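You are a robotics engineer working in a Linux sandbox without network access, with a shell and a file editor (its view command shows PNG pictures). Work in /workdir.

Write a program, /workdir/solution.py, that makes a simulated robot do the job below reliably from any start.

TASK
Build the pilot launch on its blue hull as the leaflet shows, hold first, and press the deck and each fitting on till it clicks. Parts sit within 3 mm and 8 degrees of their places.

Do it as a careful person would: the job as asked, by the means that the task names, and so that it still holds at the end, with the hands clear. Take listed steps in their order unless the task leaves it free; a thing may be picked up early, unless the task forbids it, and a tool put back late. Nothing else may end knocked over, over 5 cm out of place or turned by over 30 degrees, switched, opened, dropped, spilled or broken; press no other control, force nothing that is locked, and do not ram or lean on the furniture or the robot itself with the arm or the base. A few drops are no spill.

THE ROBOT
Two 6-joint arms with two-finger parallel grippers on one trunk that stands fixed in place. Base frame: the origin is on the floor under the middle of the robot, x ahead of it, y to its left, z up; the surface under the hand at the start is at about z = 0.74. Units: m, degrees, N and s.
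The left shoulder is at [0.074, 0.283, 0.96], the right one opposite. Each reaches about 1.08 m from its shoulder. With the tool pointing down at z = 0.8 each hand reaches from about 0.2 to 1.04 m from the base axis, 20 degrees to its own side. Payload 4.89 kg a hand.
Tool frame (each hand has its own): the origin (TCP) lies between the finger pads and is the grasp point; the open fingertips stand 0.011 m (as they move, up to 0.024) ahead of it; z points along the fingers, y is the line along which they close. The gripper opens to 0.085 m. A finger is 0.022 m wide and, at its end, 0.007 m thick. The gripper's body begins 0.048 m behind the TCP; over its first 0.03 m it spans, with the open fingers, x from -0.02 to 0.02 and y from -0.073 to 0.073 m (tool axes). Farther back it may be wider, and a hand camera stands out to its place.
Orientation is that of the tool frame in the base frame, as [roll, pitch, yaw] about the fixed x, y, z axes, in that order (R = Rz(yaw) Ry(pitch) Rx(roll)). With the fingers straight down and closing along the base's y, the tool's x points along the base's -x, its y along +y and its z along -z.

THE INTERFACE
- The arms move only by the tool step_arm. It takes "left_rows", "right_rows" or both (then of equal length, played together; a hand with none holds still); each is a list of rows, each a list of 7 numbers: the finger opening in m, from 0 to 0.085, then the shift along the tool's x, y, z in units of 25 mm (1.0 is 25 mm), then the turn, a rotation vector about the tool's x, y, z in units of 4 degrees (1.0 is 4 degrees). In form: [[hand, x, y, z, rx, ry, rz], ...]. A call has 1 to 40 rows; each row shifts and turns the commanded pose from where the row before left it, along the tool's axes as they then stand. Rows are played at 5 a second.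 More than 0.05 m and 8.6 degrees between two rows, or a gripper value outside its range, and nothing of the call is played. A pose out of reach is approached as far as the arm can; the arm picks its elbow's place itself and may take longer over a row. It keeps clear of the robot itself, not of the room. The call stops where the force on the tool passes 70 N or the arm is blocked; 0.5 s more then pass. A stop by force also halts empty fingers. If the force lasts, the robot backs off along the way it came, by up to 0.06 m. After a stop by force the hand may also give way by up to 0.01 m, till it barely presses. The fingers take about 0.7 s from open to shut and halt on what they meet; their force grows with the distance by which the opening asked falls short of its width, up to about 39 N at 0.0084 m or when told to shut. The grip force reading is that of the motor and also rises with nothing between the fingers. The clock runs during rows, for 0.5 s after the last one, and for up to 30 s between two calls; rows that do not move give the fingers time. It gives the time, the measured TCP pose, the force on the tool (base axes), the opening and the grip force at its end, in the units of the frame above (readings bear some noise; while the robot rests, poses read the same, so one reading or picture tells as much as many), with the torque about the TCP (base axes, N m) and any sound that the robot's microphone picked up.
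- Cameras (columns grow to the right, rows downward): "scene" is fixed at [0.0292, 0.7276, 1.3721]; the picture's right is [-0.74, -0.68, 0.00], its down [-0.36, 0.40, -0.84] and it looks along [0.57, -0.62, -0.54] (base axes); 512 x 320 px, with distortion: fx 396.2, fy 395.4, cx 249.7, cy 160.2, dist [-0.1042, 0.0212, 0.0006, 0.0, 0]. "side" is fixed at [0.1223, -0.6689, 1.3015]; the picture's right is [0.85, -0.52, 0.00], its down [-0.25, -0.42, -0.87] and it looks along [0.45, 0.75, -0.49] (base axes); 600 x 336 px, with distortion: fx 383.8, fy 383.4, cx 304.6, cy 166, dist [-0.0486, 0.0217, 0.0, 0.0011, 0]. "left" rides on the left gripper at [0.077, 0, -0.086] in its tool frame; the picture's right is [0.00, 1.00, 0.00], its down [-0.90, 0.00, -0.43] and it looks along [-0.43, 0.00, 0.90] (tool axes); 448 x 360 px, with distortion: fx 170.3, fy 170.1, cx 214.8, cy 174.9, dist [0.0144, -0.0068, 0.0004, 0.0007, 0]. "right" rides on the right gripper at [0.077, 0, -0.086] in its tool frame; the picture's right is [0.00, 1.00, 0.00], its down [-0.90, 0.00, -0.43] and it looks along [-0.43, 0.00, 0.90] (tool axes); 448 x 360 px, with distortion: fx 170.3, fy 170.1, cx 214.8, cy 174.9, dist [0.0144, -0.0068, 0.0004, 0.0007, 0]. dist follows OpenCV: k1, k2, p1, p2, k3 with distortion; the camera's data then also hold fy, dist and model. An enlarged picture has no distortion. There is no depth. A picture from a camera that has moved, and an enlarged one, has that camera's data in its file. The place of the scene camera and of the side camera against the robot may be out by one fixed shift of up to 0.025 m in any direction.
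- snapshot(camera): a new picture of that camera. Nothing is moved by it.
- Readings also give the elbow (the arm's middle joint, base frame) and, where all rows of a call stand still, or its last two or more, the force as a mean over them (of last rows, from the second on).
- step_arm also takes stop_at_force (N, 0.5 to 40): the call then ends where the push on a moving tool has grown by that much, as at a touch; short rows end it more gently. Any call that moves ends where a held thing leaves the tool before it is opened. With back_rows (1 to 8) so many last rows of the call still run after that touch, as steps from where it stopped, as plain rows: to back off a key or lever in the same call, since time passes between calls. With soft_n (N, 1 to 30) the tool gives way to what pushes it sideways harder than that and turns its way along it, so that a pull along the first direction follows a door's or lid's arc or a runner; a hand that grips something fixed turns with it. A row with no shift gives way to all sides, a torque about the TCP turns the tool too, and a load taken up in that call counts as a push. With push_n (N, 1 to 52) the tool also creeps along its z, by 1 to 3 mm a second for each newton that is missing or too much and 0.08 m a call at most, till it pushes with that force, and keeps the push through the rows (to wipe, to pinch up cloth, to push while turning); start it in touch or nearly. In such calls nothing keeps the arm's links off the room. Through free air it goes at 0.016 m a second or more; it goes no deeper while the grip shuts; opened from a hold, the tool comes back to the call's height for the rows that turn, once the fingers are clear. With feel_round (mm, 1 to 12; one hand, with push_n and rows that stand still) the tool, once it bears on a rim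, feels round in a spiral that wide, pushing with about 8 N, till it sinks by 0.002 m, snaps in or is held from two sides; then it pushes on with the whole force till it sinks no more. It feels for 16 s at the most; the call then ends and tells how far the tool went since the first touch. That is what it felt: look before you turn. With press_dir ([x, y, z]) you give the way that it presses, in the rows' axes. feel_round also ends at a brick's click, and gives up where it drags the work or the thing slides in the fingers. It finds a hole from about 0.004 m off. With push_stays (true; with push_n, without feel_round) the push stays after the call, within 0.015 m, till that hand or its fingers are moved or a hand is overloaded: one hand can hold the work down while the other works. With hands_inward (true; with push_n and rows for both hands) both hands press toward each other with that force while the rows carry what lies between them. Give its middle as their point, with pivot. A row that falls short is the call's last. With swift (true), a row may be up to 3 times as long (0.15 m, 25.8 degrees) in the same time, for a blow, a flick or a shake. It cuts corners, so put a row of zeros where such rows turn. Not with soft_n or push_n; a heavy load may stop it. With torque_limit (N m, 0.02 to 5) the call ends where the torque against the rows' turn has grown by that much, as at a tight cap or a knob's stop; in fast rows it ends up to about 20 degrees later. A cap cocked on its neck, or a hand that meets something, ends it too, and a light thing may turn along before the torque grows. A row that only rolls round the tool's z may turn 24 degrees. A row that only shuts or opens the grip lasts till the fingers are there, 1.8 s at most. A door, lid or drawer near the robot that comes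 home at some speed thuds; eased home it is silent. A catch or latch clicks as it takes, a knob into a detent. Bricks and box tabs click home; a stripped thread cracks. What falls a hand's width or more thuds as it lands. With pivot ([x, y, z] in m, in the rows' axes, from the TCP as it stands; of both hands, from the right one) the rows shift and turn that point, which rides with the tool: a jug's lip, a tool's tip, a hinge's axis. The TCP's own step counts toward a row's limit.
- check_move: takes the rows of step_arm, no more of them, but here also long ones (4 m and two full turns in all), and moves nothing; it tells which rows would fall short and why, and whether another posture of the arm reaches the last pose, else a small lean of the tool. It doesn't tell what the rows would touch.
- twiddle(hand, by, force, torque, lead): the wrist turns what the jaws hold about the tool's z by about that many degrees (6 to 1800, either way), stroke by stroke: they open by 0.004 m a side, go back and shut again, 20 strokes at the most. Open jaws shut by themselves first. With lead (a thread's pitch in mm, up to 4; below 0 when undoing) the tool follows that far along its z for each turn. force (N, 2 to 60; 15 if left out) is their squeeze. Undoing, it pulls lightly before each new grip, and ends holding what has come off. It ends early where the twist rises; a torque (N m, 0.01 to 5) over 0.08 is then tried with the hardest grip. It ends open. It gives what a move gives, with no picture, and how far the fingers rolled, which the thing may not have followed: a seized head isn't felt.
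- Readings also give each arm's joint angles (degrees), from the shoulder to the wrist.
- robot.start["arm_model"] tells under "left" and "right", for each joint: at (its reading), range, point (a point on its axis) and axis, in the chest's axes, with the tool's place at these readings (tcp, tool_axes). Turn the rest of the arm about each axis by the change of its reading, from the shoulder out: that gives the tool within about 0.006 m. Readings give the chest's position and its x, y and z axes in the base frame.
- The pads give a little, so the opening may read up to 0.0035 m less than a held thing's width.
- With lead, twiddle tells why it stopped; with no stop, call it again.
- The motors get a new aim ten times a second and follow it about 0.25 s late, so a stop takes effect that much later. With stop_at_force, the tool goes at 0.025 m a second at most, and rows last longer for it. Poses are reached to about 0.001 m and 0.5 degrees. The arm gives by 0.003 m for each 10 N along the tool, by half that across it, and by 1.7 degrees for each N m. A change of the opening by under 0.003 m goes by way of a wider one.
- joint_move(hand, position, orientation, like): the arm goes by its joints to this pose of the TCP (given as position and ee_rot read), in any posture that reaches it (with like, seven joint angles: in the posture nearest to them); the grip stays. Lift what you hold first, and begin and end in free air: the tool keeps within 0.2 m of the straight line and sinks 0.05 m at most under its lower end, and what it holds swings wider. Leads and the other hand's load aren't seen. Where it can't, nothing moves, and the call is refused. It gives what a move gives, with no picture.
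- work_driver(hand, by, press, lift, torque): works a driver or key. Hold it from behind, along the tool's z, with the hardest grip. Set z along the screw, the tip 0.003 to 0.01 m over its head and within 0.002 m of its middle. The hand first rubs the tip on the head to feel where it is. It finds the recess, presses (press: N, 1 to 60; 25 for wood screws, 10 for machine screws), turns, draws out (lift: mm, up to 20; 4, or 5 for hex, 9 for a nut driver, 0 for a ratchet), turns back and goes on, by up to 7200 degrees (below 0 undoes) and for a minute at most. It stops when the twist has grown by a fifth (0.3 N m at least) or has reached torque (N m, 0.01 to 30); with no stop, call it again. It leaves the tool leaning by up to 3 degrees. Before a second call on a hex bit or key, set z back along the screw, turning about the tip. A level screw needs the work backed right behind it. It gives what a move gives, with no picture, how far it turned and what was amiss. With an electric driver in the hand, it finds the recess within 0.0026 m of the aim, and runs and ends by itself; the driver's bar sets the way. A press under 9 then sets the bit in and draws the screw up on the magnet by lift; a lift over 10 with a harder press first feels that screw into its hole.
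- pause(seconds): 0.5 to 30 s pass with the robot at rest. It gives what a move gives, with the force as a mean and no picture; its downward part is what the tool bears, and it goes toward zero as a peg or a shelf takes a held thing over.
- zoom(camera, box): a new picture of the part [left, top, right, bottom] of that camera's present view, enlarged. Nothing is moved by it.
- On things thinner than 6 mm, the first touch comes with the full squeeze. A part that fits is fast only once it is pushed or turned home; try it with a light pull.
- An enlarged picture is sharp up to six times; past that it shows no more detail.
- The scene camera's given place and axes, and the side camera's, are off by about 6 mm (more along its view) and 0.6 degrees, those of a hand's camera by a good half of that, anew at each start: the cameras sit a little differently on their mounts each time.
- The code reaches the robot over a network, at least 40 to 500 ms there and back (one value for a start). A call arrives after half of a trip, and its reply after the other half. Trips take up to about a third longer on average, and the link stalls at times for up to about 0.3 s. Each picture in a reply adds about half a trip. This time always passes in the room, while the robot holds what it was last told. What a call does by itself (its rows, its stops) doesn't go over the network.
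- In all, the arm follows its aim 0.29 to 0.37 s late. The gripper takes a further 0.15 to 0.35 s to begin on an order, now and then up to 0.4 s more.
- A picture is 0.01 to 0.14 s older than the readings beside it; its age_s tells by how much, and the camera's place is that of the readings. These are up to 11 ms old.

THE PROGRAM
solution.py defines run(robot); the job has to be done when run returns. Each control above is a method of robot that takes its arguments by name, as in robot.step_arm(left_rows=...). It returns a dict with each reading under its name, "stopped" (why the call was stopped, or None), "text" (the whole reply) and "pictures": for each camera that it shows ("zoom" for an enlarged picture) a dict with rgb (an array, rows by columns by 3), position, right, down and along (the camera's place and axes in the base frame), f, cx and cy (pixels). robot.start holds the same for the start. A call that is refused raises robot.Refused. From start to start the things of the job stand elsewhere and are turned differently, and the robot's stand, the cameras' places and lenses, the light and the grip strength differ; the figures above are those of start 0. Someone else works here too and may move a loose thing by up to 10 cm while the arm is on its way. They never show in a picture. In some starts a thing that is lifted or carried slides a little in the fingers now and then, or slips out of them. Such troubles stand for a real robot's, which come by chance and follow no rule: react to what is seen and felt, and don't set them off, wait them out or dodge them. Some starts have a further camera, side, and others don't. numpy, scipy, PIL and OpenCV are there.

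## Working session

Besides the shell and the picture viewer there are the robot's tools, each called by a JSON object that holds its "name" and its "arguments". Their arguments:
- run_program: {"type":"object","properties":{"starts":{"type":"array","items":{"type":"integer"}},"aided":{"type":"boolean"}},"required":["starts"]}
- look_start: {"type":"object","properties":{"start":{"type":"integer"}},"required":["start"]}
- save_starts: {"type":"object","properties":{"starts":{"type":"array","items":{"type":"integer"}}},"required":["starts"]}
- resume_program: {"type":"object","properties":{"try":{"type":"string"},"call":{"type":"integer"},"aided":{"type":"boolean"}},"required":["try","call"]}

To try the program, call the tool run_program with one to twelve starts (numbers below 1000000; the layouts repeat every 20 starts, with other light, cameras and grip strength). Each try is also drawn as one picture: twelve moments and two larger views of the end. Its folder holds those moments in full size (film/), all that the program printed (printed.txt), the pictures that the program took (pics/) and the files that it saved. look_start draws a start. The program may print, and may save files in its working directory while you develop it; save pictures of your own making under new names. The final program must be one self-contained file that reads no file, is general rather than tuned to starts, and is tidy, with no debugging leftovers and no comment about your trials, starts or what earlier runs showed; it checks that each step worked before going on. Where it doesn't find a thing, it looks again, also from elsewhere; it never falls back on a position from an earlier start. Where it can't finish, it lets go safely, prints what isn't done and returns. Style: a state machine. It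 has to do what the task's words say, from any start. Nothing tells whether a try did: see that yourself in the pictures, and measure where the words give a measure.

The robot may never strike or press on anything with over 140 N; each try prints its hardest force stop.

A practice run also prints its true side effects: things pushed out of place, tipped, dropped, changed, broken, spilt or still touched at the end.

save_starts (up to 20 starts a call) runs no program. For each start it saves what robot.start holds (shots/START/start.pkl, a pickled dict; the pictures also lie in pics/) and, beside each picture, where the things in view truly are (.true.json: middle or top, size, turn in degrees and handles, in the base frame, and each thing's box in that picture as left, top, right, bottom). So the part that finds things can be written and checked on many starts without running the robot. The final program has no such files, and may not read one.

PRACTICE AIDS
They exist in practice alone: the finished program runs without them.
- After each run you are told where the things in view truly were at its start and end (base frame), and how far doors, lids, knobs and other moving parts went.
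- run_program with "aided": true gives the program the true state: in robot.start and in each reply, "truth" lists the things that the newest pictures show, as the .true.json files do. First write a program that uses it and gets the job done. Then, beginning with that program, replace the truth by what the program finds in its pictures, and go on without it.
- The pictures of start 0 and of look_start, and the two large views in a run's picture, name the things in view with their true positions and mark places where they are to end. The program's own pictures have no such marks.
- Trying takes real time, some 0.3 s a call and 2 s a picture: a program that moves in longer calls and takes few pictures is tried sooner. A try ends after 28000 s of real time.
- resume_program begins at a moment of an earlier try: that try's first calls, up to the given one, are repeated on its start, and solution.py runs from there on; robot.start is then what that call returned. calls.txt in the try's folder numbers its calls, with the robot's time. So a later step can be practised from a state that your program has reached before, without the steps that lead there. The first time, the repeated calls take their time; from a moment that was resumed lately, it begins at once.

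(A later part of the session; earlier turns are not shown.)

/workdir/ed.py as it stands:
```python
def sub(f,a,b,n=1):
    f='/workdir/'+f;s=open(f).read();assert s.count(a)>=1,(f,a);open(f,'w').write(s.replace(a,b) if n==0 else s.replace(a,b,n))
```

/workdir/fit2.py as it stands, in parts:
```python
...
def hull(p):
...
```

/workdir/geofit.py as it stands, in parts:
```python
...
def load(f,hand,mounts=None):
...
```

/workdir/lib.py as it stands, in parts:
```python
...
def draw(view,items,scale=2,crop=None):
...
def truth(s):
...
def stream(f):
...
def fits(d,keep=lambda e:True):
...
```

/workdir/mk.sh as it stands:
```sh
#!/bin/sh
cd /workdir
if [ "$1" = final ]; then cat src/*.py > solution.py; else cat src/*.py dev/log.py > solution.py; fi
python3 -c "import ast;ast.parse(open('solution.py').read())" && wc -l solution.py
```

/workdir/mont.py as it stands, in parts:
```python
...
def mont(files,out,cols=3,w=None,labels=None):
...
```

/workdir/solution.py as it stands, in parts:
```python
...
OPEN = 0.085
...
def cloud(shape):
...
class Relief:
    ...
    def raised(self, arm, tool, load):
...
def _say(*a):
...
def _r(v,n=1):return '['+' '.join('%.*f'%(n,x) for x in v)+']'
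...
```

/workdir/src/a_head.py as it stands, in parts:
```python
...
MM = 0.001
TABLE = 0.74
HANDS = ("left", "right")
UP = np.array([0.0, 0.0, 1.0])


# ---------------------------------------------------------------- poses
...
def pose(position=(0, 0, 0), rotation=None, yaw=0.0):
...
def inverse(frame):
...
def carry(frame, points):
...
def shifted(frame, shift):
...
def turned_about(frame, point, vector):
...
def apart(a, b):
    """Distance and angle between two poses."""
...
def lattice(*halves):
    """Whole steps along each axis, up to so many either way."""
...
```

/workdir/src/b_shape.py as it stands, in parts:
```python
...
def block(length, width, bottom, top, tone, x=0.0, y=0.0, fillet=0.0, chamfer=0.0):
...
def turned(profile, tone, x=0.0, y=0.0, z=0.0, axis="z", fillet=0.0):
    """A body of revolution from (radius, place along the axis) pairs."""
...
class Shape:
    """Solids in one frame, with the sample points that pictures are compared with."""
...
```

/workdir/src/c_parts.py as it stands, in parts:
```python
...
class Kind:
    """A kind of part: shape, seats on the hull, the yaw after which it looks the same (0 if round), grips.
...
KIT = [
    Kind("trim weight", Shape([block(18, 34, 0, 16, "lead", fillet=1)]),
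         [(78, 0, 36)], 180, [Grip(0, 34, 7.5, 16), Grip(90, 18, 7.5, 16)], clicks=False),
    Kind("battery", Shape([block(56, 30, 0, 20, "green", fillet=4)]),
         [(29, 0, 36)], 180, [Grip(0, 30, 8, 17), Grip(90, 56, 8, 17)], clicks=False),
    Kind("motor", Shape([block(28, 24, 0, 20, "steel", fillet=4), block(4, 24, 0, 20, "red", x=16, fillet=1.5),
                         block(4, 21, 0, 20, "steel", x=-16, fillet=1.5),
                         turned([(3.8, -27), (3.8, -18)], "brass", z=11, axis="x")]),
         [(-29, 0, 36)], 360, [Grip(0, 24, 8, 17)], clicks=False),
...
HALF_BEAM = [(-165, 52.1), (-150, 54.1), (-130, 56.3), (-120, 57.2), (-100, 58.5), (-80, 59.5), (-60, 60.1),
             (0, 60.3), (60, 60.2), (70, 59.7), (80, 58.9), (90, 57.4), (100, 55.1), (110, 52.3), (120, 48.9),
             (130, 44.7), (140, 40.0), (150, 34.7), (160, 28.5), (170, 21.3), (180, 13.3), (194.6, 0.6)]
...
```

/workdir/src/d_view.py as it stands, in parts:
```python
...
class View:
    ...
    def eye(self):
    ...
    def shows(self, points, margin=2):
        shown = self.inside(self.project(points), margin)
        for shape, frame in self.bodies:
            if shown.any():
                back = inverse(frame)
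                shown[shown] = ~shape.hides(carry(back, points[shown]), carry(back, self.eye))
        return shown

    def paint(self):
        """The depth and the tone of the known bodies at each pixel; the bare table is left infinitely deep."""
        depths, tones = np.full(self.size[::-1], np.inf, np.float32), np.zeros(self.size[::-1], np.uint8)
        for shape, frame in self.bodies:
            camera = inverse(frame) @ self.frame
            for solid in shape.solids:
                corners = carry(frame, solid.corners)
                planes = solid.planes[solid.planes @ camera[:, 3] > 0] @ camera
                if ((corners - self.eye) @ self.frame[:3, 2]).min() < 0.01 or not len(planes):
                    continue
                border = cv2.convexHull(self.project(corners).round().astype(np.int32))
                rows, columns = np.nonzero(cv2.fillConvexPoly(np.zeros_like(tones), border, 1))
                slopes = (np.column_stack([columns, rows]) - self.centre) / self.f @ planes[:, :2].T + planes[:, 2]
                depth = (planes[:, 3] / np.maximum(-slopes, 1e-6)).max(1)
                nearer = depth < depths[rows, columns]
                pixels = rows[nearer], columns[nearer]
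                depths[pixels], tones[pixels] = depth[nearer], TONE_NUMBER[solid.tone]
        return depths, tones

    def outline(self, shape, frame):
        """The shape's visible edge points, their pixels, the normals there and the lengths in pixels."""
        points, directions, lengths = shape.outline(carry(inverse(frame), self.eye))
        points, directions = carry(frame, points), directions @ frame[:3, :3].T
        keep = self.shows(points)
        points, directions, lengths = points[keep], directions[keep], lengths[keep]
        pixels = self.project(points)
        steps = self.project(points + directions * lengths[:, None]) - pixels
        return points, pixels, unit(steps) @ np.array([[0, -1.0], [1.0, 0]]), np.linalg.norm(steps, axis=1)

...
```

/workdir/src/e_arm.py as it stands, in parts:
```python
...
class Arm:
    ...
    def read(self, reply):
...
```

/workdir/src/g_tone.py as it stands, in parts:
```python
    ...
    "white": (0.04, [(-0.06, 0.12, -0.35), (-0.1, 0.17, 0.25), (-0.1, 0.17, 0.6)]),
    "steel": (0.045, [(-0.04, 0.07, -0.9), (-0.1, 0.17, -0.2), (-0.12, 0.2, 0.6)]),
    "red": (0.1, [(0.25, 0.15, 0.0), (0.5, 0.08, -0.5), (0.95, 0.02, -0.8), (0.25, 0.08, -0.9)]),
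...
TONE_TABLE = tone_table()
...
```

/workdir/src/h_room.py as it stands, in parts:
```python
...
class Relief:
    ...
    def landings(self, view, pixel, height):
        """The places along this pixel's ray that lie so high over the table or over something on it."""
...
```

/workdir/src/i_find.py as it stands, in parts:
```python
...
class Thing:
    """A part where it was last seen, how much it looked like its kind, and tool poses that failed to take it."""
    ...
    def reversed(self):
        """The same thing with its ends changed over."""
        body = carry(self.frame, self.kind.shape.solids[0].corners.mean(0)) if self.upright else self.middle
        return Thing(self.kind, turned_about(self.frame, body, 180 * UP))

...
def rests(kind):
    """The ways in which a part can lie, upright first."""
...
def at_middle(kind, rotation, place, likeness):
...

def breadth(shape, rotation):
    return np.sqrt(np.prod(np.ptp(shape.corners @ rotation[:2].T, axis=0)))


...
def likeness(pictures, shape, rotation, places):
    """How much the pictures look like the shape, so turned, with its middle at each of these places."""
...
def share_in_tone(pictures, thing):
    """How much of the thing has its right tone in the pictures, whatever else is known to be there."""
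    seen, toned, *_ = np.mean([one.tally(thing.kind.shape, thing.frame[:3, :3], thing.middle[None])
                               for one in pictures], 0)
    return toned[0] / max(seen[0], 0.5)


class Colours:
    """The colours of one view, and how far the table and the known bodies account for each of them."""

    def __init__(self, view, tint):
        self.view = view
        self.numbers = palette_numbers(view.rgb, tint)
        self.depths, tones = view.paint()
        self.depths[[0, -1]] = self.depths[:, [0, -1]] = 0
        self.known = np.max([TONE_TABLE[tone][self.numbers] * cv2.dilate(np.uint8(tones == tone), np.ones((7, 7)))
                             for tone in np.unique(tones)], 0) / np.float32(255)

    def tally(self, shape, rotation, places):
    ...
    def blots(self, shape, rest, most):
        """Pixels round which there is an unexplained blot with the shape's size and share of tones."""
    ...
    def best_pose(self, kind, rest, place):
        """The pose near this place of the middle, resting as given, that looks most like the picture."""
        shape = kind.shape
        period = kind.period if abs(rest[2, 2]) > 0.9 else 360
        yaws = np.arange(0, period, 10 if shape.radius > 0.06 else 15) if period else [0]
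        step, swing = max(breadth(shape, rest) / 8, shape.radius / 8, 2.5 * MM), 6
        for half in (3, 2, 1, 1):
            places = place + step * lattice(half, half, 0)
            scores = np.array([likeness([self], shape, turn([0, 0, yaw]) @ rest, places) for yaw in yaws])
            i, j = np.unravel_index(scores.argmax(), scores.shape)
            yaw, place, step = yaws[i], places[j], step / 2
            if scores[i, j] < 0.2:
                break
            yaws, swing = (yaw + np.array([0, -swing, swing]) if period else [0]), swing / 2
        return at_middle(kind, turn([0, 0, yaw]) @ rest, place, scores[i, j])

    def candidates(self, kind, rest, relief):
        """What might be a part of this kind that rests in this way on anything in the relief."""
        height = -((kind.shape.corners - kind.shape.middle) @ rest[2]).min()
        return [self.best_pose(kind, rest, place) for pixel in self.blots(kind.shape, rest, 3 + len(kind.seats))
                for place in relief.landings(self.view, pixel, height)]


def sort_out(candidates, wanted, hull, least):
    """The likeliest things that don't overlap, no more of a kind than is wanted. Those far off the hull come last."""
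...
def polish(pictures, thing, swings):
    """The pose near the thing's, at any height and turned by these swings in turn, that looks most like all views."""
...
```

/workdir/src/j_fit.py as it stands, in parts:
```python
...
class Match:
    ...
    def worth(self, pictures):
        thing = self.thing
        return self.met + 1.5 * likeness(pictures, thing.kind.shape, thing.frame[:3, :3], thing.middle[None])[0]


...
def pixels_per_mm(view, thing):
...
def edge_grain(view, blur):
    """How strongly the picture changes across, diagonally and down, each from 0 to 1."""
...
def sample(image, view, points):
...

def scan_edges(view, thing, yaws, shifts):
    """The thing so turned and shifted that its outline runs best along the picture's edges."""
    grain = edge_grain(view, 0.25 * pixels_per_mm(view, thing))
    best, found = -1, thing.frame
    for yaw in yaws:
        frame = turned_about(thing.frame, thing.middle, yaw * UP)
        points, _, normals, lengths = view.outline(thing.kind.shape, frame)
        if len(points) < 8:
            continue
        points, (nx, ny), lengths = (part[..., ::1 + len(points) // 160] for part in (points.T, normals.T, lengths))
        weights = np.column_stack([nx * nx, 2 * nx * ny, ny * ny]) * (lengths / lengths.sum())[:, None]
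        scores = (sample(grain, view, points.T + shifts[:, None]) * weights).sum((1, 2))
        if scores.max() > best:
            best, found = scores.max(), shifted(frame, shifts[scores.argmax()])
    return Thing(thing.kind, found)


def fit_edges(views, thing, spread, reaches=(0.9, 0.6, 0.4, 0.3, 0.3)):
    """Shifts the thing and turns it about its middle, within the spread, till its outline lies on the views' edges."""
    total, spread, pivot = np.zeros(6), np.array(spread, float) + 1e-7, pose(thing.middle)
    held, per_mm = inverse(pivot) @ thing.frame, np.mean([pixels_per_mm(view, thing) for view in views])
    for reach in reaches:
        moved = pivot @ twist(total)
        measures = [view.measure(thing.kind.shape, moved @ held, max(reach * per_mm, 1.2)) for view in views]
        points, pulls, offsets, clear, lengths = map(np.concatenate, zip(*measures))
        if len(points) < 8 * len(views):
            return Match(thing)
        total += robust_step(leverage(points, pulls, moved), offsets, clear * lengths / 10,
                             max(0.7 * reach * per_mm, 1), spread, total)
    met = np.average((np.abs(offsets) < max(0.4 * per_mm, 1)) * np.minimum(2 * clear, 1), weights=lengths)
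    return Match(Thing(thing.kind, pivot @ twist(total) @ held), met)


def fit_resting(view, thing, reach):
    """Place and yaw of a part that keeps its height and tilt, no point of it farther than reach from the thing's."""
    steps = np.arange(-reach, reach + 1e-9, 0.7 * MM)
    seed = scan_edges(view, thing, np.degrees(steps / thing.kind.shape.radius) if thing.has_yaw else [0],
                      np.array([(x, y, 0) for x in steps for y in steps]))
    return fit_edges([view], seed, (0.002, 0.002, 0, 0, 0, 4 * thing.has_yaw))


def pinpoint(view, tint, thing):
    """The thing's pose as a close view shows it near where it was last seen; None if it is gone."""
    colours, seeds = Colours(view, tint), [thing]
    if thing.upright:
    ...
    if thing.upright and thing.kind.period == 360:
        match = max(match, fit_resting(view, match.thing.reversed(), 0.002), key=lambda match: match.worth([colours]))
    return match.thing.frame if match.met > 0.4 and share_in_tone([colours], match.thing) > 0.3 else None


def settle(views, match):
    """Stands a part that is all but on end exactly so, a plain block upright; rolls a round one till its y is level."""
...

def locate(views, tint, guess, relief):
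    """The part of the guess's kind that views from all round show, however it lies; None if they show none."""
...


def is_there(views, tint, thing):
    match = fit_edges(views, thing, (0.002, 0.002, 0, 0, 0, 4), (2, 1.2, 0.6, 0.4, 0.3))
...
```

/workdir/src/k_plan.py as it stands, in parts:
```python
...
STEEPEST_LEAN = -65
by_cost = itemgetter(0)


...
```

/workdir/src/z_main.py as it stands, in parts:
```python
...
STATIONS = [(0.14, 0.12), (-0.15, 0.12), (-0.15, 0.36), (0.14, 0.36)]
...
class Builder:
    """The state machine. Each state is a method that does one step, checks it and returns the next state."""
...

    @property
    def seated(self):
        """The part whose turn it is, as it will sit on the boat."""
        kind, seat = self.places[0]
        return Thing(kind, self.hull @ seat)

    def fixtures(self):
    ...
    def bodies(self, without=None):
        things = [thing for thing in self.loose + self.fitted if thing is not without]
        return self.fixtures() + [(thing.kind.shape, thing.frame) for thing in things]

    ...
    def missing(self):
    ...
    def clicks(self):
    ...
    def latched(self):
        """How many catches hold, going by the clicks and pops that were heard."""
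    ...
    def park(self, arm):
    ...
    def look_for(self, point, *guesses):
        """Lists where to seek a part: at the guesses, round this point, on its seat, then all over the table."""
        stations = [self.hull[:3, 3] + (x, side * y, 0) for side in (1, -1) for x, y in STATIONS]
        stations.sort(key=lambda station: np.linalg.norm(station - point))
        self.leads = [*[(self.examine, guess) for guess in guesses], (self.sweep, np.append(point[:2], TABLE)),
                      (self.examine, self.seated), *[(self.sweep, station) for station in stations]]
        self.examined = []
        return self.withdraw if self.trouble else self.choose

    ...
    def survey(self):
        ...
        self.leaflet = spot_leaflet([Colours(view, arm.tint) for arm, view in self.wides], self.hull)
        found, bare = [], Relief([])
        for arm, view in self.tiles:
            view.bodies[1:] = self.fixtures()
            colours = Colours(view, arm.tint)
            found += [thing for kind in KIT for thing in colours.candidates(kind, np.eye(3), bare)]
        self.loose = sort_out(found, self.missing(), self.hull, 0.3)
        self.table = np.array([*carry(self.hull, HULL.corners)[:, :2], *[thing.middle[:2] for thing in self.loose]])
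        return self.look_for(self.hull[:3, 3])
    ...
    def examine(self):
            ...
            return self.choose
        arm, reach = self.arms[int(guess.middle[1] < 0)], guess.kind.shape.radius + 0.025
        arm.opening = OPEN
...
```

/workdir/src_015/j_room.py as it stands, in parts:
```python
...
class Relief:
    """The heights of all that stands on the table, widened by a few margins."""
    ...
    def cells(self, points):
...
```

```bash
cd /workdir && python3 - <<'E'
from ed import sub
sub('src/d_view.py','''    def paint(self):
        """The depth and the tone of the known bodies at each pixel; the bare table is left infinitely deep."""''','''    def paint(self, bodies):
        """The depth and the tone of these bodies at each pixel; the bare table is left infinitely deep."""''')
sub('src/d_view.py','''        for shape, frame in self.bodies:
            camera =''','''        for shape, frame in bodies:
            camera =''')
sub('src/d_view.py','''    def outline(self, shape, frame):
        """The shape's visible edge points, their pixels, the normals there and the lengths in pixels."""
        points, directions, lengths = shape.outline(carry(inverse(frame), self.eye))
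        points, directions = carry(frame, points), directions @ frame[:3, :3].T
        keep = self.shows(points)
''','''    def outline(self, shape, frame, whole=False):
        """The shape's edge points, whole or as far as they show; their pixels, normals and lengths in pixels."""
        points, directions, lengths = shape.outline(carry(inverse(frame), self.eye))
        points, directions = carry(frame, points), directions @ frame[:3, :3].T
        keep = slice(None) if whole else self.shows(points)
''')
sub('src/i_find.py','''        self.depths, tones = view.paint()
        self.depths[[0, -1]] = self.depths[:, [0, -1]] = 0
        self.known = np.max([TONE_TABLE[tone][self.numbers] * cv2.dilate(np.uint8(tones == tone), np.ones((7, 7)))
                             for tone in np.unique(tones)], 0) / np.float32(255)
''','''        self.depths, self.tones = view.paint(view.bodies)
        self.depths[[0, -1]] = self.depths[:, [0, -1]] = 0
        self.known = np.max([TONE_TABLE[tone][self.numbers] * cv2.dilate(np.uint8(self.tones == tone), np.ones((7, 7)))
                             for tone in np.unique(self.tones)], 0) / np.float32(255)

    def tones_with(self, thing):
        depths, tones = self.view.paint([thing.body])
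        return np.where(depths < self.depths + 3 * MM, tones, self.tones)
''')
sub('src/i_find.py','''class Colours:''','''def outdoes(pictures, rival, thing):
    """Whether the pictures clearly have the rival's tones rather than the thing's, where the two would differ."""
    gains = []
    for colours in pictures:
        theirs, ours = colours.tones_with(rival), colours.tones_with(thing)
        differ = cv2.erode(np.uint8(theirs != ours), np.ones((3, 3))) > 0
        numbers = colours.numbers[differ]
        gains.extend(TONE_TABLE[theirs[differ], numbers] / 255 - TONE_TABLE[ours[differ], numbers] / 255)
    return np.sum(gains) > 0.1 * (len(gains) + 100)


class Colours:''')
sub('src/i_find.py','''    @property
    def middle(self):''','''    @property
    def body(self):
        return self.kind.shape, self.frame

    @property
    def middle(self):''')
sub('src/i_find.py','''def breadth(''','''def rest_height(shape, rest):
    return -((shape.corners - shape.middle) @ rest[2]).min()


def rest_yaws(kind, rest, step):
    """The yaws at which a part that rests in this way looks different."""
    return np.arange(0, (kind.period or 1) if abs(rest[2, 2]) > 0.9 else 360, step)


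def breadth(''')
sub('src/i_find.py','''        shape = kind.shape
        period = kind.period if abs(rest[2, 2]) > 0.9 else 360
        yaws = np.arange(0, period, 10 if shape.radius > 0.06 else 15) if period else [0]
''','''        shape = kind.shape
        yaws = rest_yaws(kind, rest, 10 if shape.radius > 0.06 else 15)
''')
sub('src/i_find.py','''yaws, swing = (yaw + np.array([0, -swing, swing]) if period else [0]), swing / 2''','''yaws, swing = yaw + np.array([0, -swing, swing])[:len(yaws)], swing / 2''')
sub('src/i_find.py','''        height = -((kind.shape.corners - kind.shape.middle) @ rest[2]).min()
        return [self.best_pose(kind, rest, place) for pixel in self.blots(kind.shape, rest, 3 + len(kind.seats))
                for place in relief.landings(self.view, pixel, height)]''','''        return [self.best_pose(kind, rest, place) for pixel in self.blots(kind.shape, rest, 3 + len(kind.seats))
                for place in relief.landings(self.view, pixel, rest_height(kind.shape, rest))]''')
sub('src/i_find.py','''    return toned[0] / max(seen[0], 0.5)''','''    return toned[0] / max(seen[0], 0.6)''')
s=open('src/j_fit.py').read()
a=s.index('def scan_edges');b=s.index('def fit_edges')
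s=s[:a]+'''def scan_edges(views, thing, yaws, shifts, blur, most):
    """For each yaw, the thing so shifted that its outline runs best along the views' edges; the best of them first.

    The edges are blurred by so many mm, and so many points of the outline are used at most.
    """
    grains, found = [edge_grain(view, blur * pixels_per_mm(view, thing)) for view in views], []
    for yaw in yaws:
        frame, scores = turned_about(thing.frame, thing.middle, yaw * UP), np.zeros(len(shifts))
        for view, grain in zip(views, grains):
            outline = view.outline(thing.kind.shape, frame, whole=len(views) > 1)
            points, _, normals, lengths = (part[::1 + len(part) // most] for part in outline)
            if len(points) >= 8:
                weights = normals[:, [0, 0, 1]] * normals[:, [0, 1, 1]] * (1, 2, 1) * lengths[:, None] / lengths.sum()
                scores += (sample(grain, view, points + shifts[:, None]) * weights).sum((1, 2))
        found.append((-scores.max(), Thing(thing.kind, shifted(frame, shifts[scores.argmax()]))))
    return [thing for _, thing in sorted(found, key=by_cost)]


'''+s[b:]
open('src/j_fit.py','w').write(s)
sub('src/j_fit.py','''    seed = scan_edges(view, thing, np.degrees(steps / thing.kind.shape.radius) if thing.has_yaw else [0],
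                      np.array([(x, y, 0) for x in steps for y in steps]))
''','''    seed, *_ = scan_edges([view], thing, np.degrees(steps / thing.kind.shape.radius) if thing.has_yaw else [0],
                          np.array([(x, y, 0) for x in steps for y in steps]), 0.25, 160)
''')
sub('src/j_fit.py','''        match = max(match, fit_resting(view, match.thing.reversed(), 0.002), key=lambda match: match.worth([colours]))
''','''        rival = fit_resting(view, match.thing.reversed(), 0.002)
        match = rival if outdoes([colours], rival.thing, match.thing) else match
''')
s=open('src/j_fit.py').read()
a=s.index('def locate');b=s.index('def is_there')
s=s[:a]+'''def seeds_by_colour(pictures, kind, rest, relief):
    found = [polish(pictures, thing, [0]) for colours in pictures
             for thing in colours.candidates(kind, rest, relief) if thing.likeness > 0.15]
    if not found:
        return []
    best = polish(pictures, max(found, key=lambda thing: thing.likeness), [0, 0, 0])
    seeds = [best, best.reversed()][:1 + (kind.period == 360 or not best.on_end)]
    return seeds + [polish(pictures, seed, (25, 18, 12, 8, 5)) for seed in seeds]


def seeds_by_edges(views, guess, rest, relief):
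    """Poses round the guess that its edges suggest, for a part that has the colour of what it lies on."""
    kind, places = guess.kind, guess.middle + 3 * MM * lattice(12, 12, 0)
    places[:, 2] = relief.layers[0][relief.cells(places)] + rest_height(kind.shape, rest)
    shifts = (places + 3 * MM * lattice(0, 0, 2)[:, None]).reshape(-1, 3) - guess.middle
    return scan_edges(views, at_middle(kind, rest, guess.middle, 1), rest_yaws(kind, rest, 12), shifts, 1.2, 50)[:2]


def locate(views, tint, guess, relief):
    """The part of the guess's kind that views from all round show, however it lies; None if they show none."""
    pictures, seeds = [Colours(view, tint) for view in views], [guess]
    for rest in rests(guess.kind):
        seeds += seeds_by_colour(pictures, guess.kind, rest, relief) + seeds_by_edges(views, guess, rest, relief)
    matches = [fit_edges(views, seed, (0.003,) * 3 + (10,) * 3, (2, 1.5, 1.2, 0.9, 0.6, 0.4, 0.3, 0.3))
               for seed in seeds]
    ranking = sorted(((-match.worth(pictures) - 0.05 * match.thing.upright, match) for match in matches), key=by_cost)
    least, best = ranking[0]
    for cost, rival in ranking[1:]:
        if cost < least + 0.15 and rival.met > 0.45 and outdoes(pictures, rival.thing, best.thing):
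            best = rival
    best = settle(views, best)
    shown = best.met > 0.45 and best.worth(pictures) > 0.8 and share_in_tone(pictures, best.thing) > 0.4
    return best.thing if shown else None


'''+s[b:]
open('src/j_fit.py','w').write(s)
sub('src/k_plan.py','''by_cost = itemgetter(0)
''','')
sub('src/a_head.py','''UP = np.array([0.0, 0.0, 1.0])
''','''UP = np.array([0.0, 0.0, 1.0])
by_cost = itemgetter(0)
''')
sub('src/z_main.py','''[(thing.kind.shape, thing.frame) for thing in things]''','''[thing.body for thing in things]''')
sub('src/z_main.py','''        found, bare = [], Relief([])
        for arm, view in self.tiles:
            view.bodies[1:] = self.fixtures()
            colours = Colours(view, arm.tint)
            found += [thing for kind in KIT for thing in colours.candidates(kind, np.eye(3), bare)]
        self.loose = sort_out(found, self.missing(), self.hull, 0.3)
''','''        for _, view in self.tiles:
            view.bodies[1:] = self.fixtures()
        pictures, bare = [Colours(view, arm.tint) for arm, view in self.tiles], Relief([])
        found = [thing for tile, kind in product(pictures, KIT) for thing in tile.candidates(kind, np.eye(3), bare)]
        for thing in sort_out(found, self.missing(), self.hull, 0.3):
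            wrong_way = thing.kind.period == 360 and outdoes(pictures, thing.reversed(), thing)
            self.loose.append(thing.reversed() if wrong_way else thing)
''')
sub('src/z_main.py','''        """Lists where to seek a part: at the guesses, round this point, on its seat, then all over the table."""
        stations = [self.hull[:3, 3] + (x, side * y, 0) for side in (1, -1) for x, y in STATIONS]
        stations.sort(key=lambda station: np.linalg.norm(station - point))
        self.leads = [*[(self.examine, guess) for guess in guesses], (self.sweep, np.append(point[:2], TABLE)),
                      (self.examine, self.seated), *[(self.sweep, station) for station in stations]]
        self.examined = []
''','''        """Lists where to seek a part: at the guesses, round this point, on its seat, then all over boat and table."""
        relief, on_boat = Relief(self.bodies()), carry(self.hull, np.outer(range(-130, 131, 65), (MM, 0, 0)))
        on_boat[:, 2] = relief.layers[0][relief.cells(on_boat)]
        stations = [self.hull[:3, 3] + (x, side * y, 0) for side in (1, -1) for x, y in STATIONS]
        farther = [*[(place, (self.examine, Thing(self.seated.kind, pose(place)))) for place in on_boat],
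                   *[(place, (self.sweep, place)) for place in stations]]
        farther.sort(key=lambda lead: np.linalg.norm((lead[0] - point)[:2]))
        self.leads = [*[(self.examine, guess) for guess in guesses], (self.sweep, np.append(point[:2], TABLE)),
                      (self.examine, self.seated), *[lead for _, lead in farther]]
        self.examined = []
''')
sub('src/z_main.py','''guess.kind.shape.radius + 0.025''','''guess.kind.shape.radius + 0.04''')
sub('src/i_find.py','''return Thing(self.kind, turned_about(self.frame, body, 180 * UP))''','''return Thing(self.kind, turned_about(self.frame, body, 180 * UP), self.likeness)''')
sub('src/i_find.py','''        body = carry(self.frame, self.kind.shape.solids[0].corners.mean(0)) if self.upright else self.middle
        return Thing(self.kind, turned_about(self.frame, body,''','''        pivot = carry(self.frame, self.kind.shape.solids[0].corners.mean(0)) if self.upright else self.middle
        return Thing(self.kind, turned_about(self.frame, pivot,''')
E
awk 'length>120{print FILENAME": "FNR}' src/*.py
cat > t27.py <<'E'
# replay locate records
from lib import *
import time
for d in sys.argv[1:]:
    for e in fits(d,lambda e:e['fn']=='locate'):
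        if not e['views']:continue
        t0=time.time();t=locate(e['views'],e['tint'],Thing(e['k'],e['frame']),Relief(e['views'][0].bodies[1:]))
        old=e['out'] and Thing(e['k'],e['out'][0]);f=lambda t:'NONE' if not t else '%s %s'%((t.middle*1e3).round(),t.frame[2,:3].round(2))
        print(d[5:],e['views'][0].n,e['kind'],f(old),'->',f(t),'%.0fs'%(time.time()-t0),old and t and '%.0f deg'%apart(old.frame,t.frame)[1])
E
python3 t27.py runs/018_start2[1368]
cat > t28.py <<'E'
# replay survey: ends
from lib import *
exec(open('src/z_main.py').read())
for d in sys.argv[1:]:
    L=stream(d+'/log.pkl')
    class R:
        start=L[0][2];Refused=Exception;n=0
        def __getattr__(s,name):
            def call(**kw):s.n+=1;return L[s.n][2]
            return call
    b=Builder(R());st=b.find_hull
    while st.__name__!='choose':st=st()
    T=truth(int(d.split('start')[1]));out=[]
    for t in b.loose:
        for k,F in T:
            if k is t.kind and k.period==360:out.append('%s %.0f'%(k.name,apart(F,t.frame)[1]))
    print(d,len(b.loose),out)
E
python3 t28.py runs/018_start2[1237] runs/018_start3[012]
```

```text
018_start21 98 trim weight [574. -61. 748.] [-0. -0.  1.] -> [574. -61. 748.] [-0. -0.  1.] 7s 0 deg
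018_start21 212 servo [760. 433. 753.] [ 0. -0.  1.] -> [760. 433. 753.] [ 0. -0.  1.] 7s 0 deg
018_start21 491 wheelhouse [709.  93. 862.] [0. 0. 1.] -> [709.  93. 862.] [0. 0. 1.] 34s 0 deg
018_start23 155 motor [429. 187. 750.] [ 0. -0.  1.] -> [429. 186. 749.] [0.01 1.   0.04] 19s 88 deg
018_start23 497 wheelhouse [ 610. -106.  863.] [0. 0. 1.] -> [ 610. -106.  863.] [0. 0. 1.] 31s 0 deg
018_start26 97 trim weight NONE -> [757.  78. 791.] [0. 0. 1.] 6s None
018_start26 142 trim weight NONE -> NONE 5s None
018_start26 150 trim weight NONE -> NONE 5s None
018_start26 168 trim weight NONE -> NONE 7s None
018_start26 177 trim weight [752.  49. 794.] [-0.99  0.    0.15] -> [757.  78. 791.] [-0.  0.  1.] 7s 176 deg
018_start28 96 trim weight [813. 392. 748.] [0. 0. 1.] -> [813. 392. 748.] [0. 0. 1.] 6s 0 deg
018_start28 197 servo [585. 330. 753.] [ 0. -0.  1.] -> [585. 330. 753.] [ 0. -0.  1.] 6s 0 deg
018_start28 258 bollard [716. 290. 747.] [1.   0.   0.08] -> [716. 290. 747.] [1.   0.   0.08] 3s 0 deg
018_start28 281 bollard [601.  91. 750.] [0. 0. 1.] -> [601.  91. 750.] [0. 0. 1.] 4s 0 deg
runs/018_start21 19 ['deck 1', 'cabin 0', 'wheelhouse 180', 'motor 2']
runs/018_start22 19 ['deck 2', 'cabin 0', 'wheelhouse 0', 'motor 0']
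runs/018_start23 19 ['deck 0', 'wheelhouse 0', 'cabin 0', 'motor 3']
runs/018_start27 19 ['cabin 0', 'deck 1', 'wheelhouse 1', 'motor 6']
runs/018_start30 19 ['cabin 6', 'wheelhouse 179', 'deck 1', 'motor 1']
runs/018_start31 19 ['cabin 1', 'deck 3', 'wheelhouse 2', 'motor 0']
runs/018_start32 19 ['cabin 1', 'deck 1', 'motor 3', 'wheelhouse 176']
```

```bash
cd /workdir && cat > t29.py <<'E'
from lib import *
e=[e for e in fits('runs/018_start23',lambda e:e['fn']=='locate' and e['kind']=='motor')][0]
views=e['views'];tint=e['tint'];guess=Thing(e['k'],e['frame']);relief=Relief(views[0].bodies[1:])
pictures, seeds = [Colours(view, tint) for view in views], [guess]
for rest in rests(guess.kind):
    seeds += seeds_by_colour(pictures, guess.kind, rest, relief) + seeds_by_edges(views, guess, rest, relief)
matches = [fit_edges(views, seed, (0.003,) * 3 + (10,) * 3, (2, 1.5, 1.2, 0.9, 0.6, 0.4, 0.3, 0.3)) for seed in seeds]
R=sorted(matches,key=lambda m:-m.worth(pictures))
for m in R[:14]:print('%.2f %.2f'%(m.worth(pictures),m.met),(m.thing.middle*1e3).round(1),m.thing.frame[2,:3].round(2),'bottom %.1f'%((m.thing.bottom-TABLE)*1e3),outdoes(pictures,m.thing,R[0].thing))
up=[m for m in R if m.thing.upright][0];side=[m for m in R if abs(m.thing.frame[2,1])>.9][0]
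mont([draw(v,[m.thing.body],2,400) for m in(up,side) for v in views],'pics/m.png',4)
E
python3 t29.py
```

```text
1.40 0.57 [428.7 187.  748.9] [ 0.01 -0.03  1.  ] bottom -1.5 False
1.39 0.59 [428.9 186.7 750.7] [ 0.03 -0.07  1.  ] bottom -0.4 False
1.39 0.57 [428.9 186.7 750.9] [ 0.02  0.07 -1.  ] bottom -0.1 False
1.39 0.57 [428.9 186.8 750.9] [ 0.02  0.07 -1.  ] bottom -0.1 False
1.39 0.59 [428.8 186.7 750.6] [ 0.04 -0.07  1.  ] bottom -0.5 False
1.38 0.56 [428.7 187.  749.1] [ 0.01 -0.03  1.  ] bottom -1.4 False
1.38 0.54 [428.8 186.8 749.3] [ 0.02 -1.   -0.04] bottom -3.2 True
1.37 0.55 [429.2 185.6 749.3] [ 0.02  1.   -0.02] bottom -3.1 True
1.37 0.53 [428.8 186.8 749.4] [ 0.02 -1.    0.07] bottom -3.5 True
1.36 0.53 [428.6 187.2 749. ] [ 0.01  0.04 -1.  ] bottom -1.6 False
1.36 0.49 [428.9 186.5 750.9] [ 0.03  0.17 -0.98] bottom -1.2 False
1.34 0.54 [429.  186.4 749.3] [0.01 1.   0.04] bottom -3.2 True
1.32 0.51 [429.2 185.8 748.7] [ 0.01  1.   -0.04] bottom -3.7 True
1.30 0.49 [429.  185.9 748.3] [ 0.   -1.    0.05] bottom -4.2 True
```

View /workdir/pics/m.png

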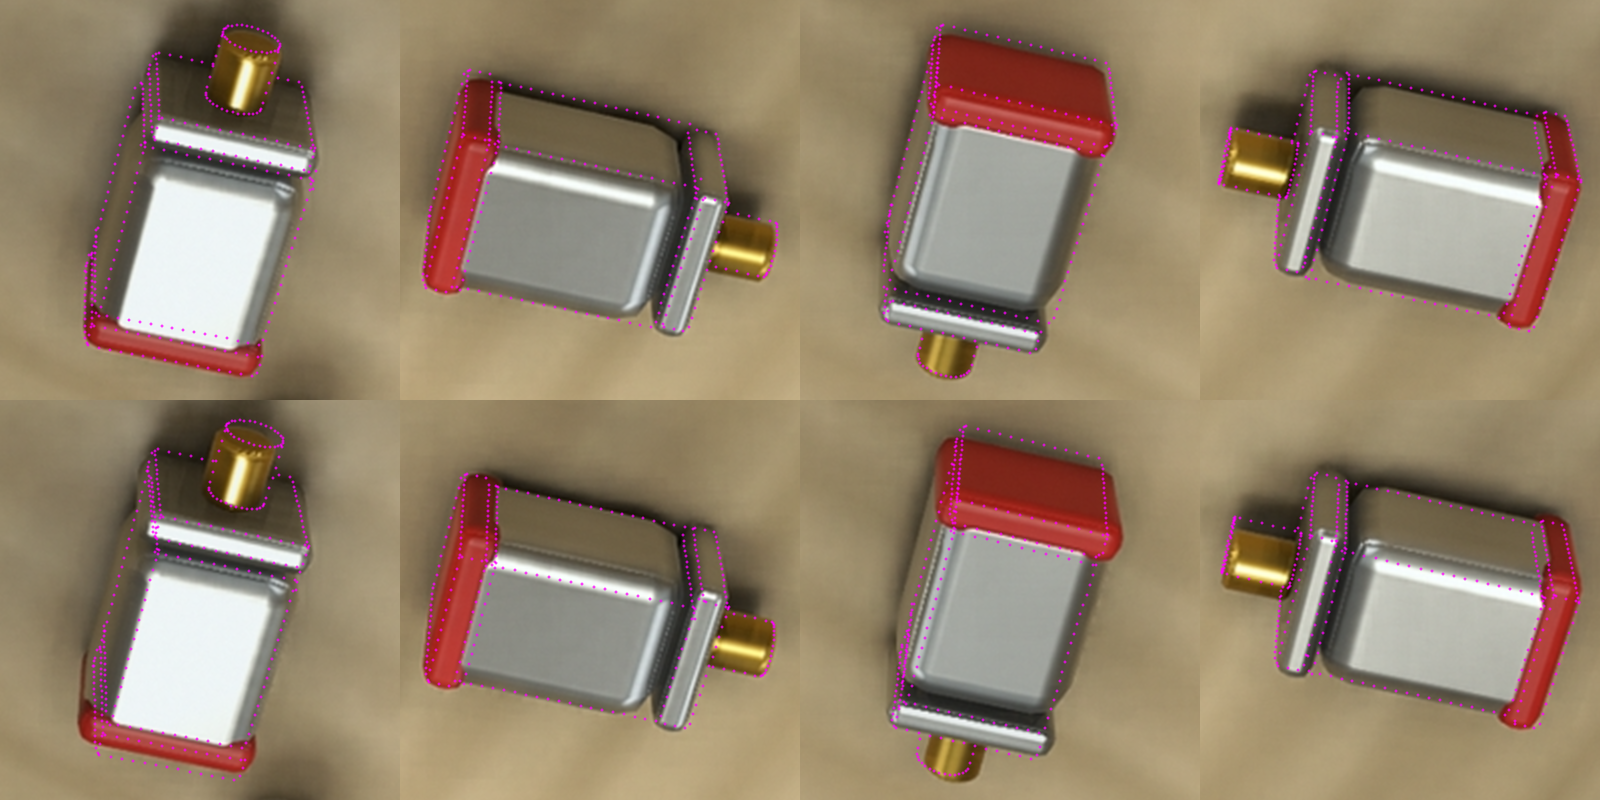

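```bash
cd /workdir && cat > t30.py <<'E'
from lib import *
E=[]
for d in sorted(glob.glob('runs/018_start*'))[::2]+['runs/018_start22']:E+=fits(d,lambda e:e['kind']=='motor' and e['fn'] in('pinpoint','locate') and e['out'])
print(len(E))
P=dict(cx0=-14,cx1=14,cw=24,cb=0,ct=20,cf=4,rx0=14,rx1=18,rw=24,rb=0,rt=20,rf=1.5,px0=-18,px1=-14,pw=21,pb=0,pt=20,pf=1.5,sr=3.8,sx=-27,sz=11)
def kind(p):
    b=lambda k,t:block(p[k+'x1']-p[k+'x0'],p[k+'w'],p[k+'b'],p[k+'t'],t,x=(p[k+'x0']+p[k+'x1'])/2,fillet=p[k+'f'])
    return Kind('motor',Shape([b('c','steel'),b('r','red'),b('p','steel'),turned([(p['sr'],p['sx']),(p['sr'],p['px0'])],'brass',z=p['sz'],axis='x')]),[],360,[])
def score(p):
    k=kind(p);s=[]
    for e in E:
        m=fit_edges(e['views'],Thing(k,e['out'][0]),(.002,.002,0,0,0,4),(.6,.4,.3));s+=[m.met]*len(e['views'])
    return np.mean(s)
best=score(P);print(best)
for step in(1,1,.5,.5):
    for key in P:
        if key in('rx1',):continue
        for sg in(1,-1):
            q=dict(P);q[key]+=sg*step
            if q[key[0]+'f' if key[0]!='s' else 'cf']<0 or min(q['cb'],q['rb'],q['pb'])<0:continue
            s=score(q)
            if s>best+.002:best,P=s,q;break
    print(round(best,3),P,flush=True)
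e=[e for e in E if e['fn']=='locate'][0];k=kind(P);m=fit_edges(e['views'],Thing(k,e['out'][0]),(.002,.002,0,0,0,4))
mont([draw(v,[m.thing.body],2,400) for v in e['views']],'pics/m.png',4)
E
timeout 560 python3 t30.py
```

```text
9
0.5789015521469187
0.772 {'cx0': -15, 'cx1': 15, 'cw': 23, 'cb': 1, 'ct': 20, 'cf': 4, 'rx0': 14, 'rx1': 18, 'rw': 24, 'rb': 0, 'rt': 21, 'rf': 1.5, 'px0': -17, 'px1': -14, 'pw': 20, 'pb': 0, 'pt': 20, 'pf': 1.5, 'sr': 3.8, 'sx': -26, 'sz': 11}
0.784 {'cx0': -15, 'cx1': 16, 'cw': 23, 'cb': 0, 'ct': 20, 'cf': 4, 'rx0': 14, 'rx1': 18, 'rw': 24, 'rb': 0, 'rt': 21, 'rf': 1.5, 'px0': -17, 'px1': -14, 'pw': 20, 'pb': 0, 'pt': 20, 'pf': 1.5, 'sr': 3.8, 'sx': -26, 'sz': 11}
0.791 {'cx0': -15, 'cx1': 16, 'cw': 23, 'cb': 0, 'ct': 20, 'cf': 4, 'rx0': 14, 'rx1': 18, 'rw': 24, 'rb': 0, 'rt': 21, 'rf': 1.5, 'px0': -16.5, 'px1': -14, 'pw': 20, 'pb': 0, 'pt': 20, 'pf': 1.5, 'sr': 3.8, 'sx': -26, 'sz': 11}
0.808 {'cx0': -15, 'cx1': 15.5, 'cw': 23.5, 'cb': 0, 'ct': 20, 'cf': 4.5, 'rx0': 14, 'rx1': 18, 'rw': 23.5, 'rb': 0, 'rt': 21, 'rf': 1.5, 'px0': -16.5, 'px1': -14, 'pw': 20, 'pb': 0, 'pt': 20, 'pf': 1.5, 'sr': 3.8, 'sx': -26, 'sz': 11}
```

View /workdir/pics/m.png

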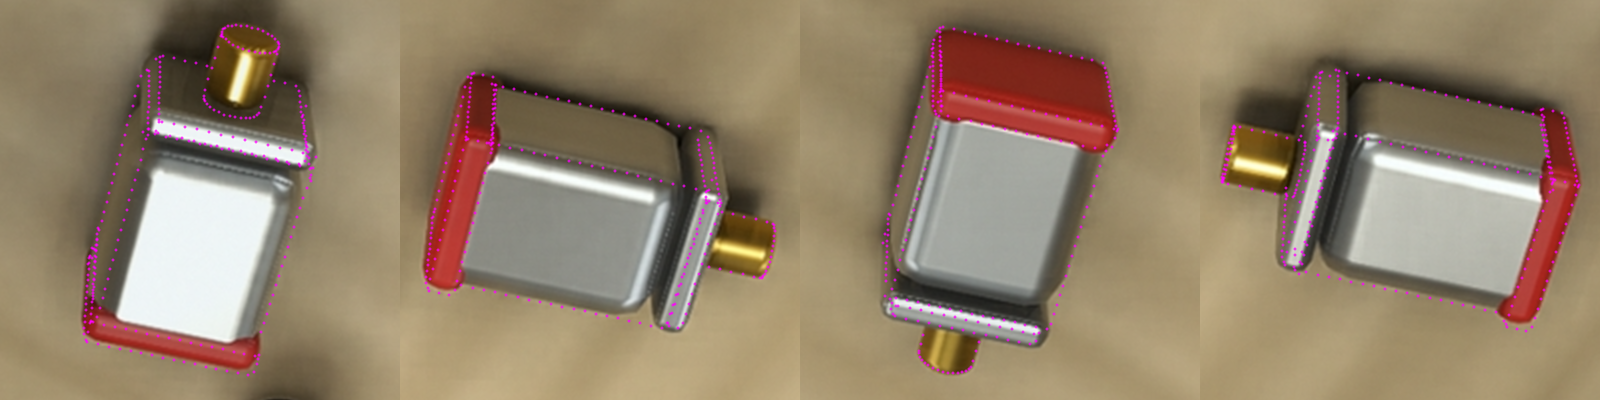

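```bash
cd /workdir && python3 - <<'E'
import json,glob
seen=set()
for f in glob.glob('shots/[0-3]/pics/*.true.json'):
    for t in json.load(open(f))['things']:
        if t['name'] not in seen:seen.add(t['name']);print(t['name'],t.get('size'))
from ed import sub
sub('src/c_parts.py','''    Kind("motor", Shape([block(28, 24, 0, 20, "steel", fillet=4), block(4, 24, 0, 20, "red", x=16, fillet=1.5),
                         block(4, 21, 0, 20, "steel", x=-16, fillet=1.5),
                         turned([(3.8, -27), (3.8, -18)], "brass", z=11, axis="x")]),''','''    Kind("motor", Shape([block(30, 23.5, 0, 20, "steel", fillet=4.5), block(4, 23.5, 0, 21, "red", x=16, fillet=1.5),
                         block(3, 20.5, 0, 20, "steel", x=-15.5, fillet=1.5),
                         turned([(3.8, -26), (3.8, -17)], "brass", z=11, axis="x")]),''')
sub('src/g_tone.py','''"steel": (0.045, [(-0.04, 0.07, -0.9),''','''"steel": (0.045, [(0, 0, -0.3), (-0.04, 0.07, -0.9),''')
sub('src/j_fit.py','''        thing = self.thing
        return self.met + 1.5 * likeness(pictures, thing.kind.shape, thing.frame[:3, :3], thing.middle[None])[0]''','''        thing = self.thing
        alike = likeness(pictures, thing.kind.shape, thing.frame[:3, :3], thing.middle[None])[0]
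        return self.met + 1.5 * alike - 0.08 * max(0, (TABLE - thing.bottom) / MM - 1.5)''')
sub('src/j_fit.py','''        alike = likeness(''','''        colouring = likeness(''')
sub('src/j_fit.py','''1.5 * alike -''','''1.5 * colouring -''')
E
python3 t29.py | head -12; python3 t27.py runs/018_start23 | head -1
cat >> t28.py <<'E'
    P=[Colours(v,a.tint) for a,v in b.tiles]
    for t in b.loose:
        if t.kind.name=='wheelhouse':
            F=[F for k,F in T if k is t.kind][0];print('  off',(t.middle-Thing(t.kind,F).middle)*1e3)
            for tt in(t if apart(F,t.frame)[1]<90 else t.reversed(),Thing(t.kind,F)):
              o=[]
              for c in P:
                a,bb=c.tones_with(tt),c.tones_with(tt.reversed());df=cv2.erode(np.uint8(a!=bb),np.ones((3,3)))>0
                if df.any():o.append('%.0f/%d'%((TONE_TABLE[a[df],c.numbers[df]]/255-TONE_TABLE[bb[df],c.numbers[df]]/255).sum(),df.sum()))
              print('  ',o)
E
python3 t28.py runs/018_start21 runs/018_start3[02]
```

```text
steering servo [0.026, 0.014, 0.027]
launch motor [0.045, 0.024, 0.02]
launch battery [0.056, 0.03, 0.02]
trim weight [0.018, 0.034, 0.016]
main deck [0.202, 0.088, 0.037]
deck bollard [0.016, 0.016, 0.02]
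towing post [0.02, 0.02, 0.026]
anchor winch [0.02, 0.03, 0.026]
launch cabin [0.088, 0.054, 0.033]
life raft [0.018, 0.032, 0.026]
mushroom vent [0.018, 0.018, 0.021]
smoke stack [0.026, 0.026, 0.034]
wheelhouse [0.052, 0.046, 0.033]
1.62 0.69 [429.  186.9 750.3] [-0.01 -0.    1.  ] bottom -0.5 False
1.62 0.67 [429.  186.9 750.2] [-0.02 -0.    1.  ] bottom -0.8 False
1.60 0.67 [428.8 186.9 750.6] [-0.    0.01  1.  ] bottom -0.2 False
1.60 0.66 [428.8 186.9 750.6] [-0.    0.01  1.  ] bottom -0.2 False
1.47 0.63 [428.7 186.9 749.8] [ 0.01 -0.03 -1.  ] bottom -0.9 False
1.46 0.62 [428.6 186.6 749.9] [ 0.02  0.03 -1.  ] bottom -0.6 False
1.30 0.53 [429.1 186.7 750. ] [-0.02  0.15 -0.99] bottom -2.6 False
1.29 0.54 [428.9 186.4 748.2] [ 0.02 -1.   -0.01] bottom -3.8 False
1.28 0.53 [428.9 186.2 748.3] [ 0.02 -1.   -0.01] bottom -3.8 False
1.23 0.54 [428.6 187.2 748.3] [0.02 1.   0.01] bottom -3.8 False
1.22 0.58 [428.9 186.  748.3] [ 0.03  1.   -0.01] bottom -3.9 False
1.21 0.53 [428.6 187.3 748.3] [0.02 1.   0.01] bottom -3.8 False
018_start23 155 motor [429. 187. 751.] [ 0. -0.  1.] -> [429. 187. 751.] [-0.  0.  1.] 15s 0 deg
runs/018_start21 19 ['deck 1', 'cabin 0', 'motor 2', 'wheelhouse 180']
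  off [-0.3139 -1.0807  0.    ]
   ['-18/315', '-0/2']
   ['90/327', '5/27', '0/7']
runs/018_start30 19 ['cabin 6', 'wheelhouse 179', 'deck 1', 'motor 5']
  off [ 1.0362 -0.1587  0.    ]
   []
   []
runs/018_start32 19 ['cabin 1', 'deck 1', 'motor 4', 'wheelhouse 176']
  off [-0.5598 -3.512   0.    ]
   []
   []
```

```bash
cd /workdir && python3 - <<'E'
from ed import sub
sub('src/z_main.py','''        for _, view in self.tiles:
            view.bodies[1:] = self.fixtures()
        pictures, bare = [Colours(view, arm.tint) for arm, view in self.tiles], Relief([])
        found = [thing for tile, kind in product(pictures, KIT) for thing in tile.candidates(kind, np.eye(3), bare)]
        for thing in sort_out(found, self.missing(), self.hull, 0.3):
            wrong_way = thing.kind.period == 360 and outdoes(pictures, thing.reversed(), thing)
            self.loose.append(thing.reversed() if wrong_way else thing)
''','''        found, bare = [], Relief([])
        for arm, view in self.tiles:
            view.bodies[1:] = self.fixtures()
            colours = Colours(view, arm.tint)
            found += [thing for kind in KIT for thing in colours.candidates(kind, np.eye(3), bare)]
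        self.loose = sort_out(found, self.missing(), self.hull, 0.3)
''')
sub('src/i_find.py',''', 180 * UP), self.likeness)''',''', 180 * UP))''')
sub('src/c_parts.py','block(4, 23.5, 0, 21, "red"','block(4, 24, 0, 20.5, "red"')
sub('src/c_parts.py','(3.8, -26), (3.8, -17)','(3.8, -26.5), (3.8, -17)')
E
cat > dev/drop.py <<'E'

_rng=[None];_dropped=set();_SALT=1;_SHARE=1.0
_carry=Builder.carry_over
def carry_over(self):
    plan,arm=self.plan,self.plan.arm;key=len(self.places)
    if _rng[0] is None:_rng[0]=np.random.default_rng(int(self.hull[0,3]*1e6)+_SALT)
    rng=_rng[0]
    if not plan.to_seat or key in _dropped:return _carry(self)
    _dropped.add(key)
    if rng.random()>_SHARE:return _carry(self)
    load=carry(inverse(plan.hold),cloud(plan.thing.kind.shape));relief=Relief(self.bodies())
    for other in self.arms:
        if other is not arm:self.park(other)
    route=relief.route(arm,relief.raised(arm,plan.goal@plan.hold,load),load,0.025);route+=route[-1:]*2
    at=np.array([carry(inverse(self.hull),T[:3,3]) for T in route])
    on=np.flatnonzero(np.abs(at[:,1])<np.interp(at[:,0],*np.transpose(np.array(HALF_BEAM)*MM),left=-1,right=-1)+0.015)
    k=max(1,int(rng.choice(on))-2)
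    rows=arm.rows(arm.aim,(route+route[-1:]*3)[:k+3])
    for row in rows[-3:]:row[0]=min(OPEN,plan.width+0.014)
    if len(rows)>40:arm.read(self.robot.step_arm(**{arm.hand+'_rows':rows[:-30]}));rows=rows[-30:]
    arm.read(self.robot.step_arm(**{arm.hand+'_rows':rows}));arm.opening=rows[-1][0];arm.aim=arm.tool
    _say('     DROPPED',plan.thing.kind.name,_r(carry(inverse(self.hull),arm.tool[:3,3])*1e3,0))
    return self.lose_part
Builder.carry_over=carry_over
_gu=Builder.give_up
def give_up(self,trouble):
    if self.holding or self.hull is None or len(self.places)<2 or 'refused' in trouble:return _gu(self,trouble)
    print('SKIP',trouble);_say('     SKIP',trouble);kind=self.places.pop(0)[0];self.leads=[];self.tries=self.presses=self.searches=0
    self.clicks_before,self.latched_before=self.clicks(),self.latched()
    return _gu(self,trouble) if kind.name in('deck','cabin','wheelhouse','roof') else self.choose
Builder.give_up=give_up
SWEEPS=SWEEPS[:1]
E
./mk.sh && cat dev/drop.py >> solution.py; awk 'length>120{print FILENAME": "FNR}' src/*.py
```

```text
2061 solution.py
```

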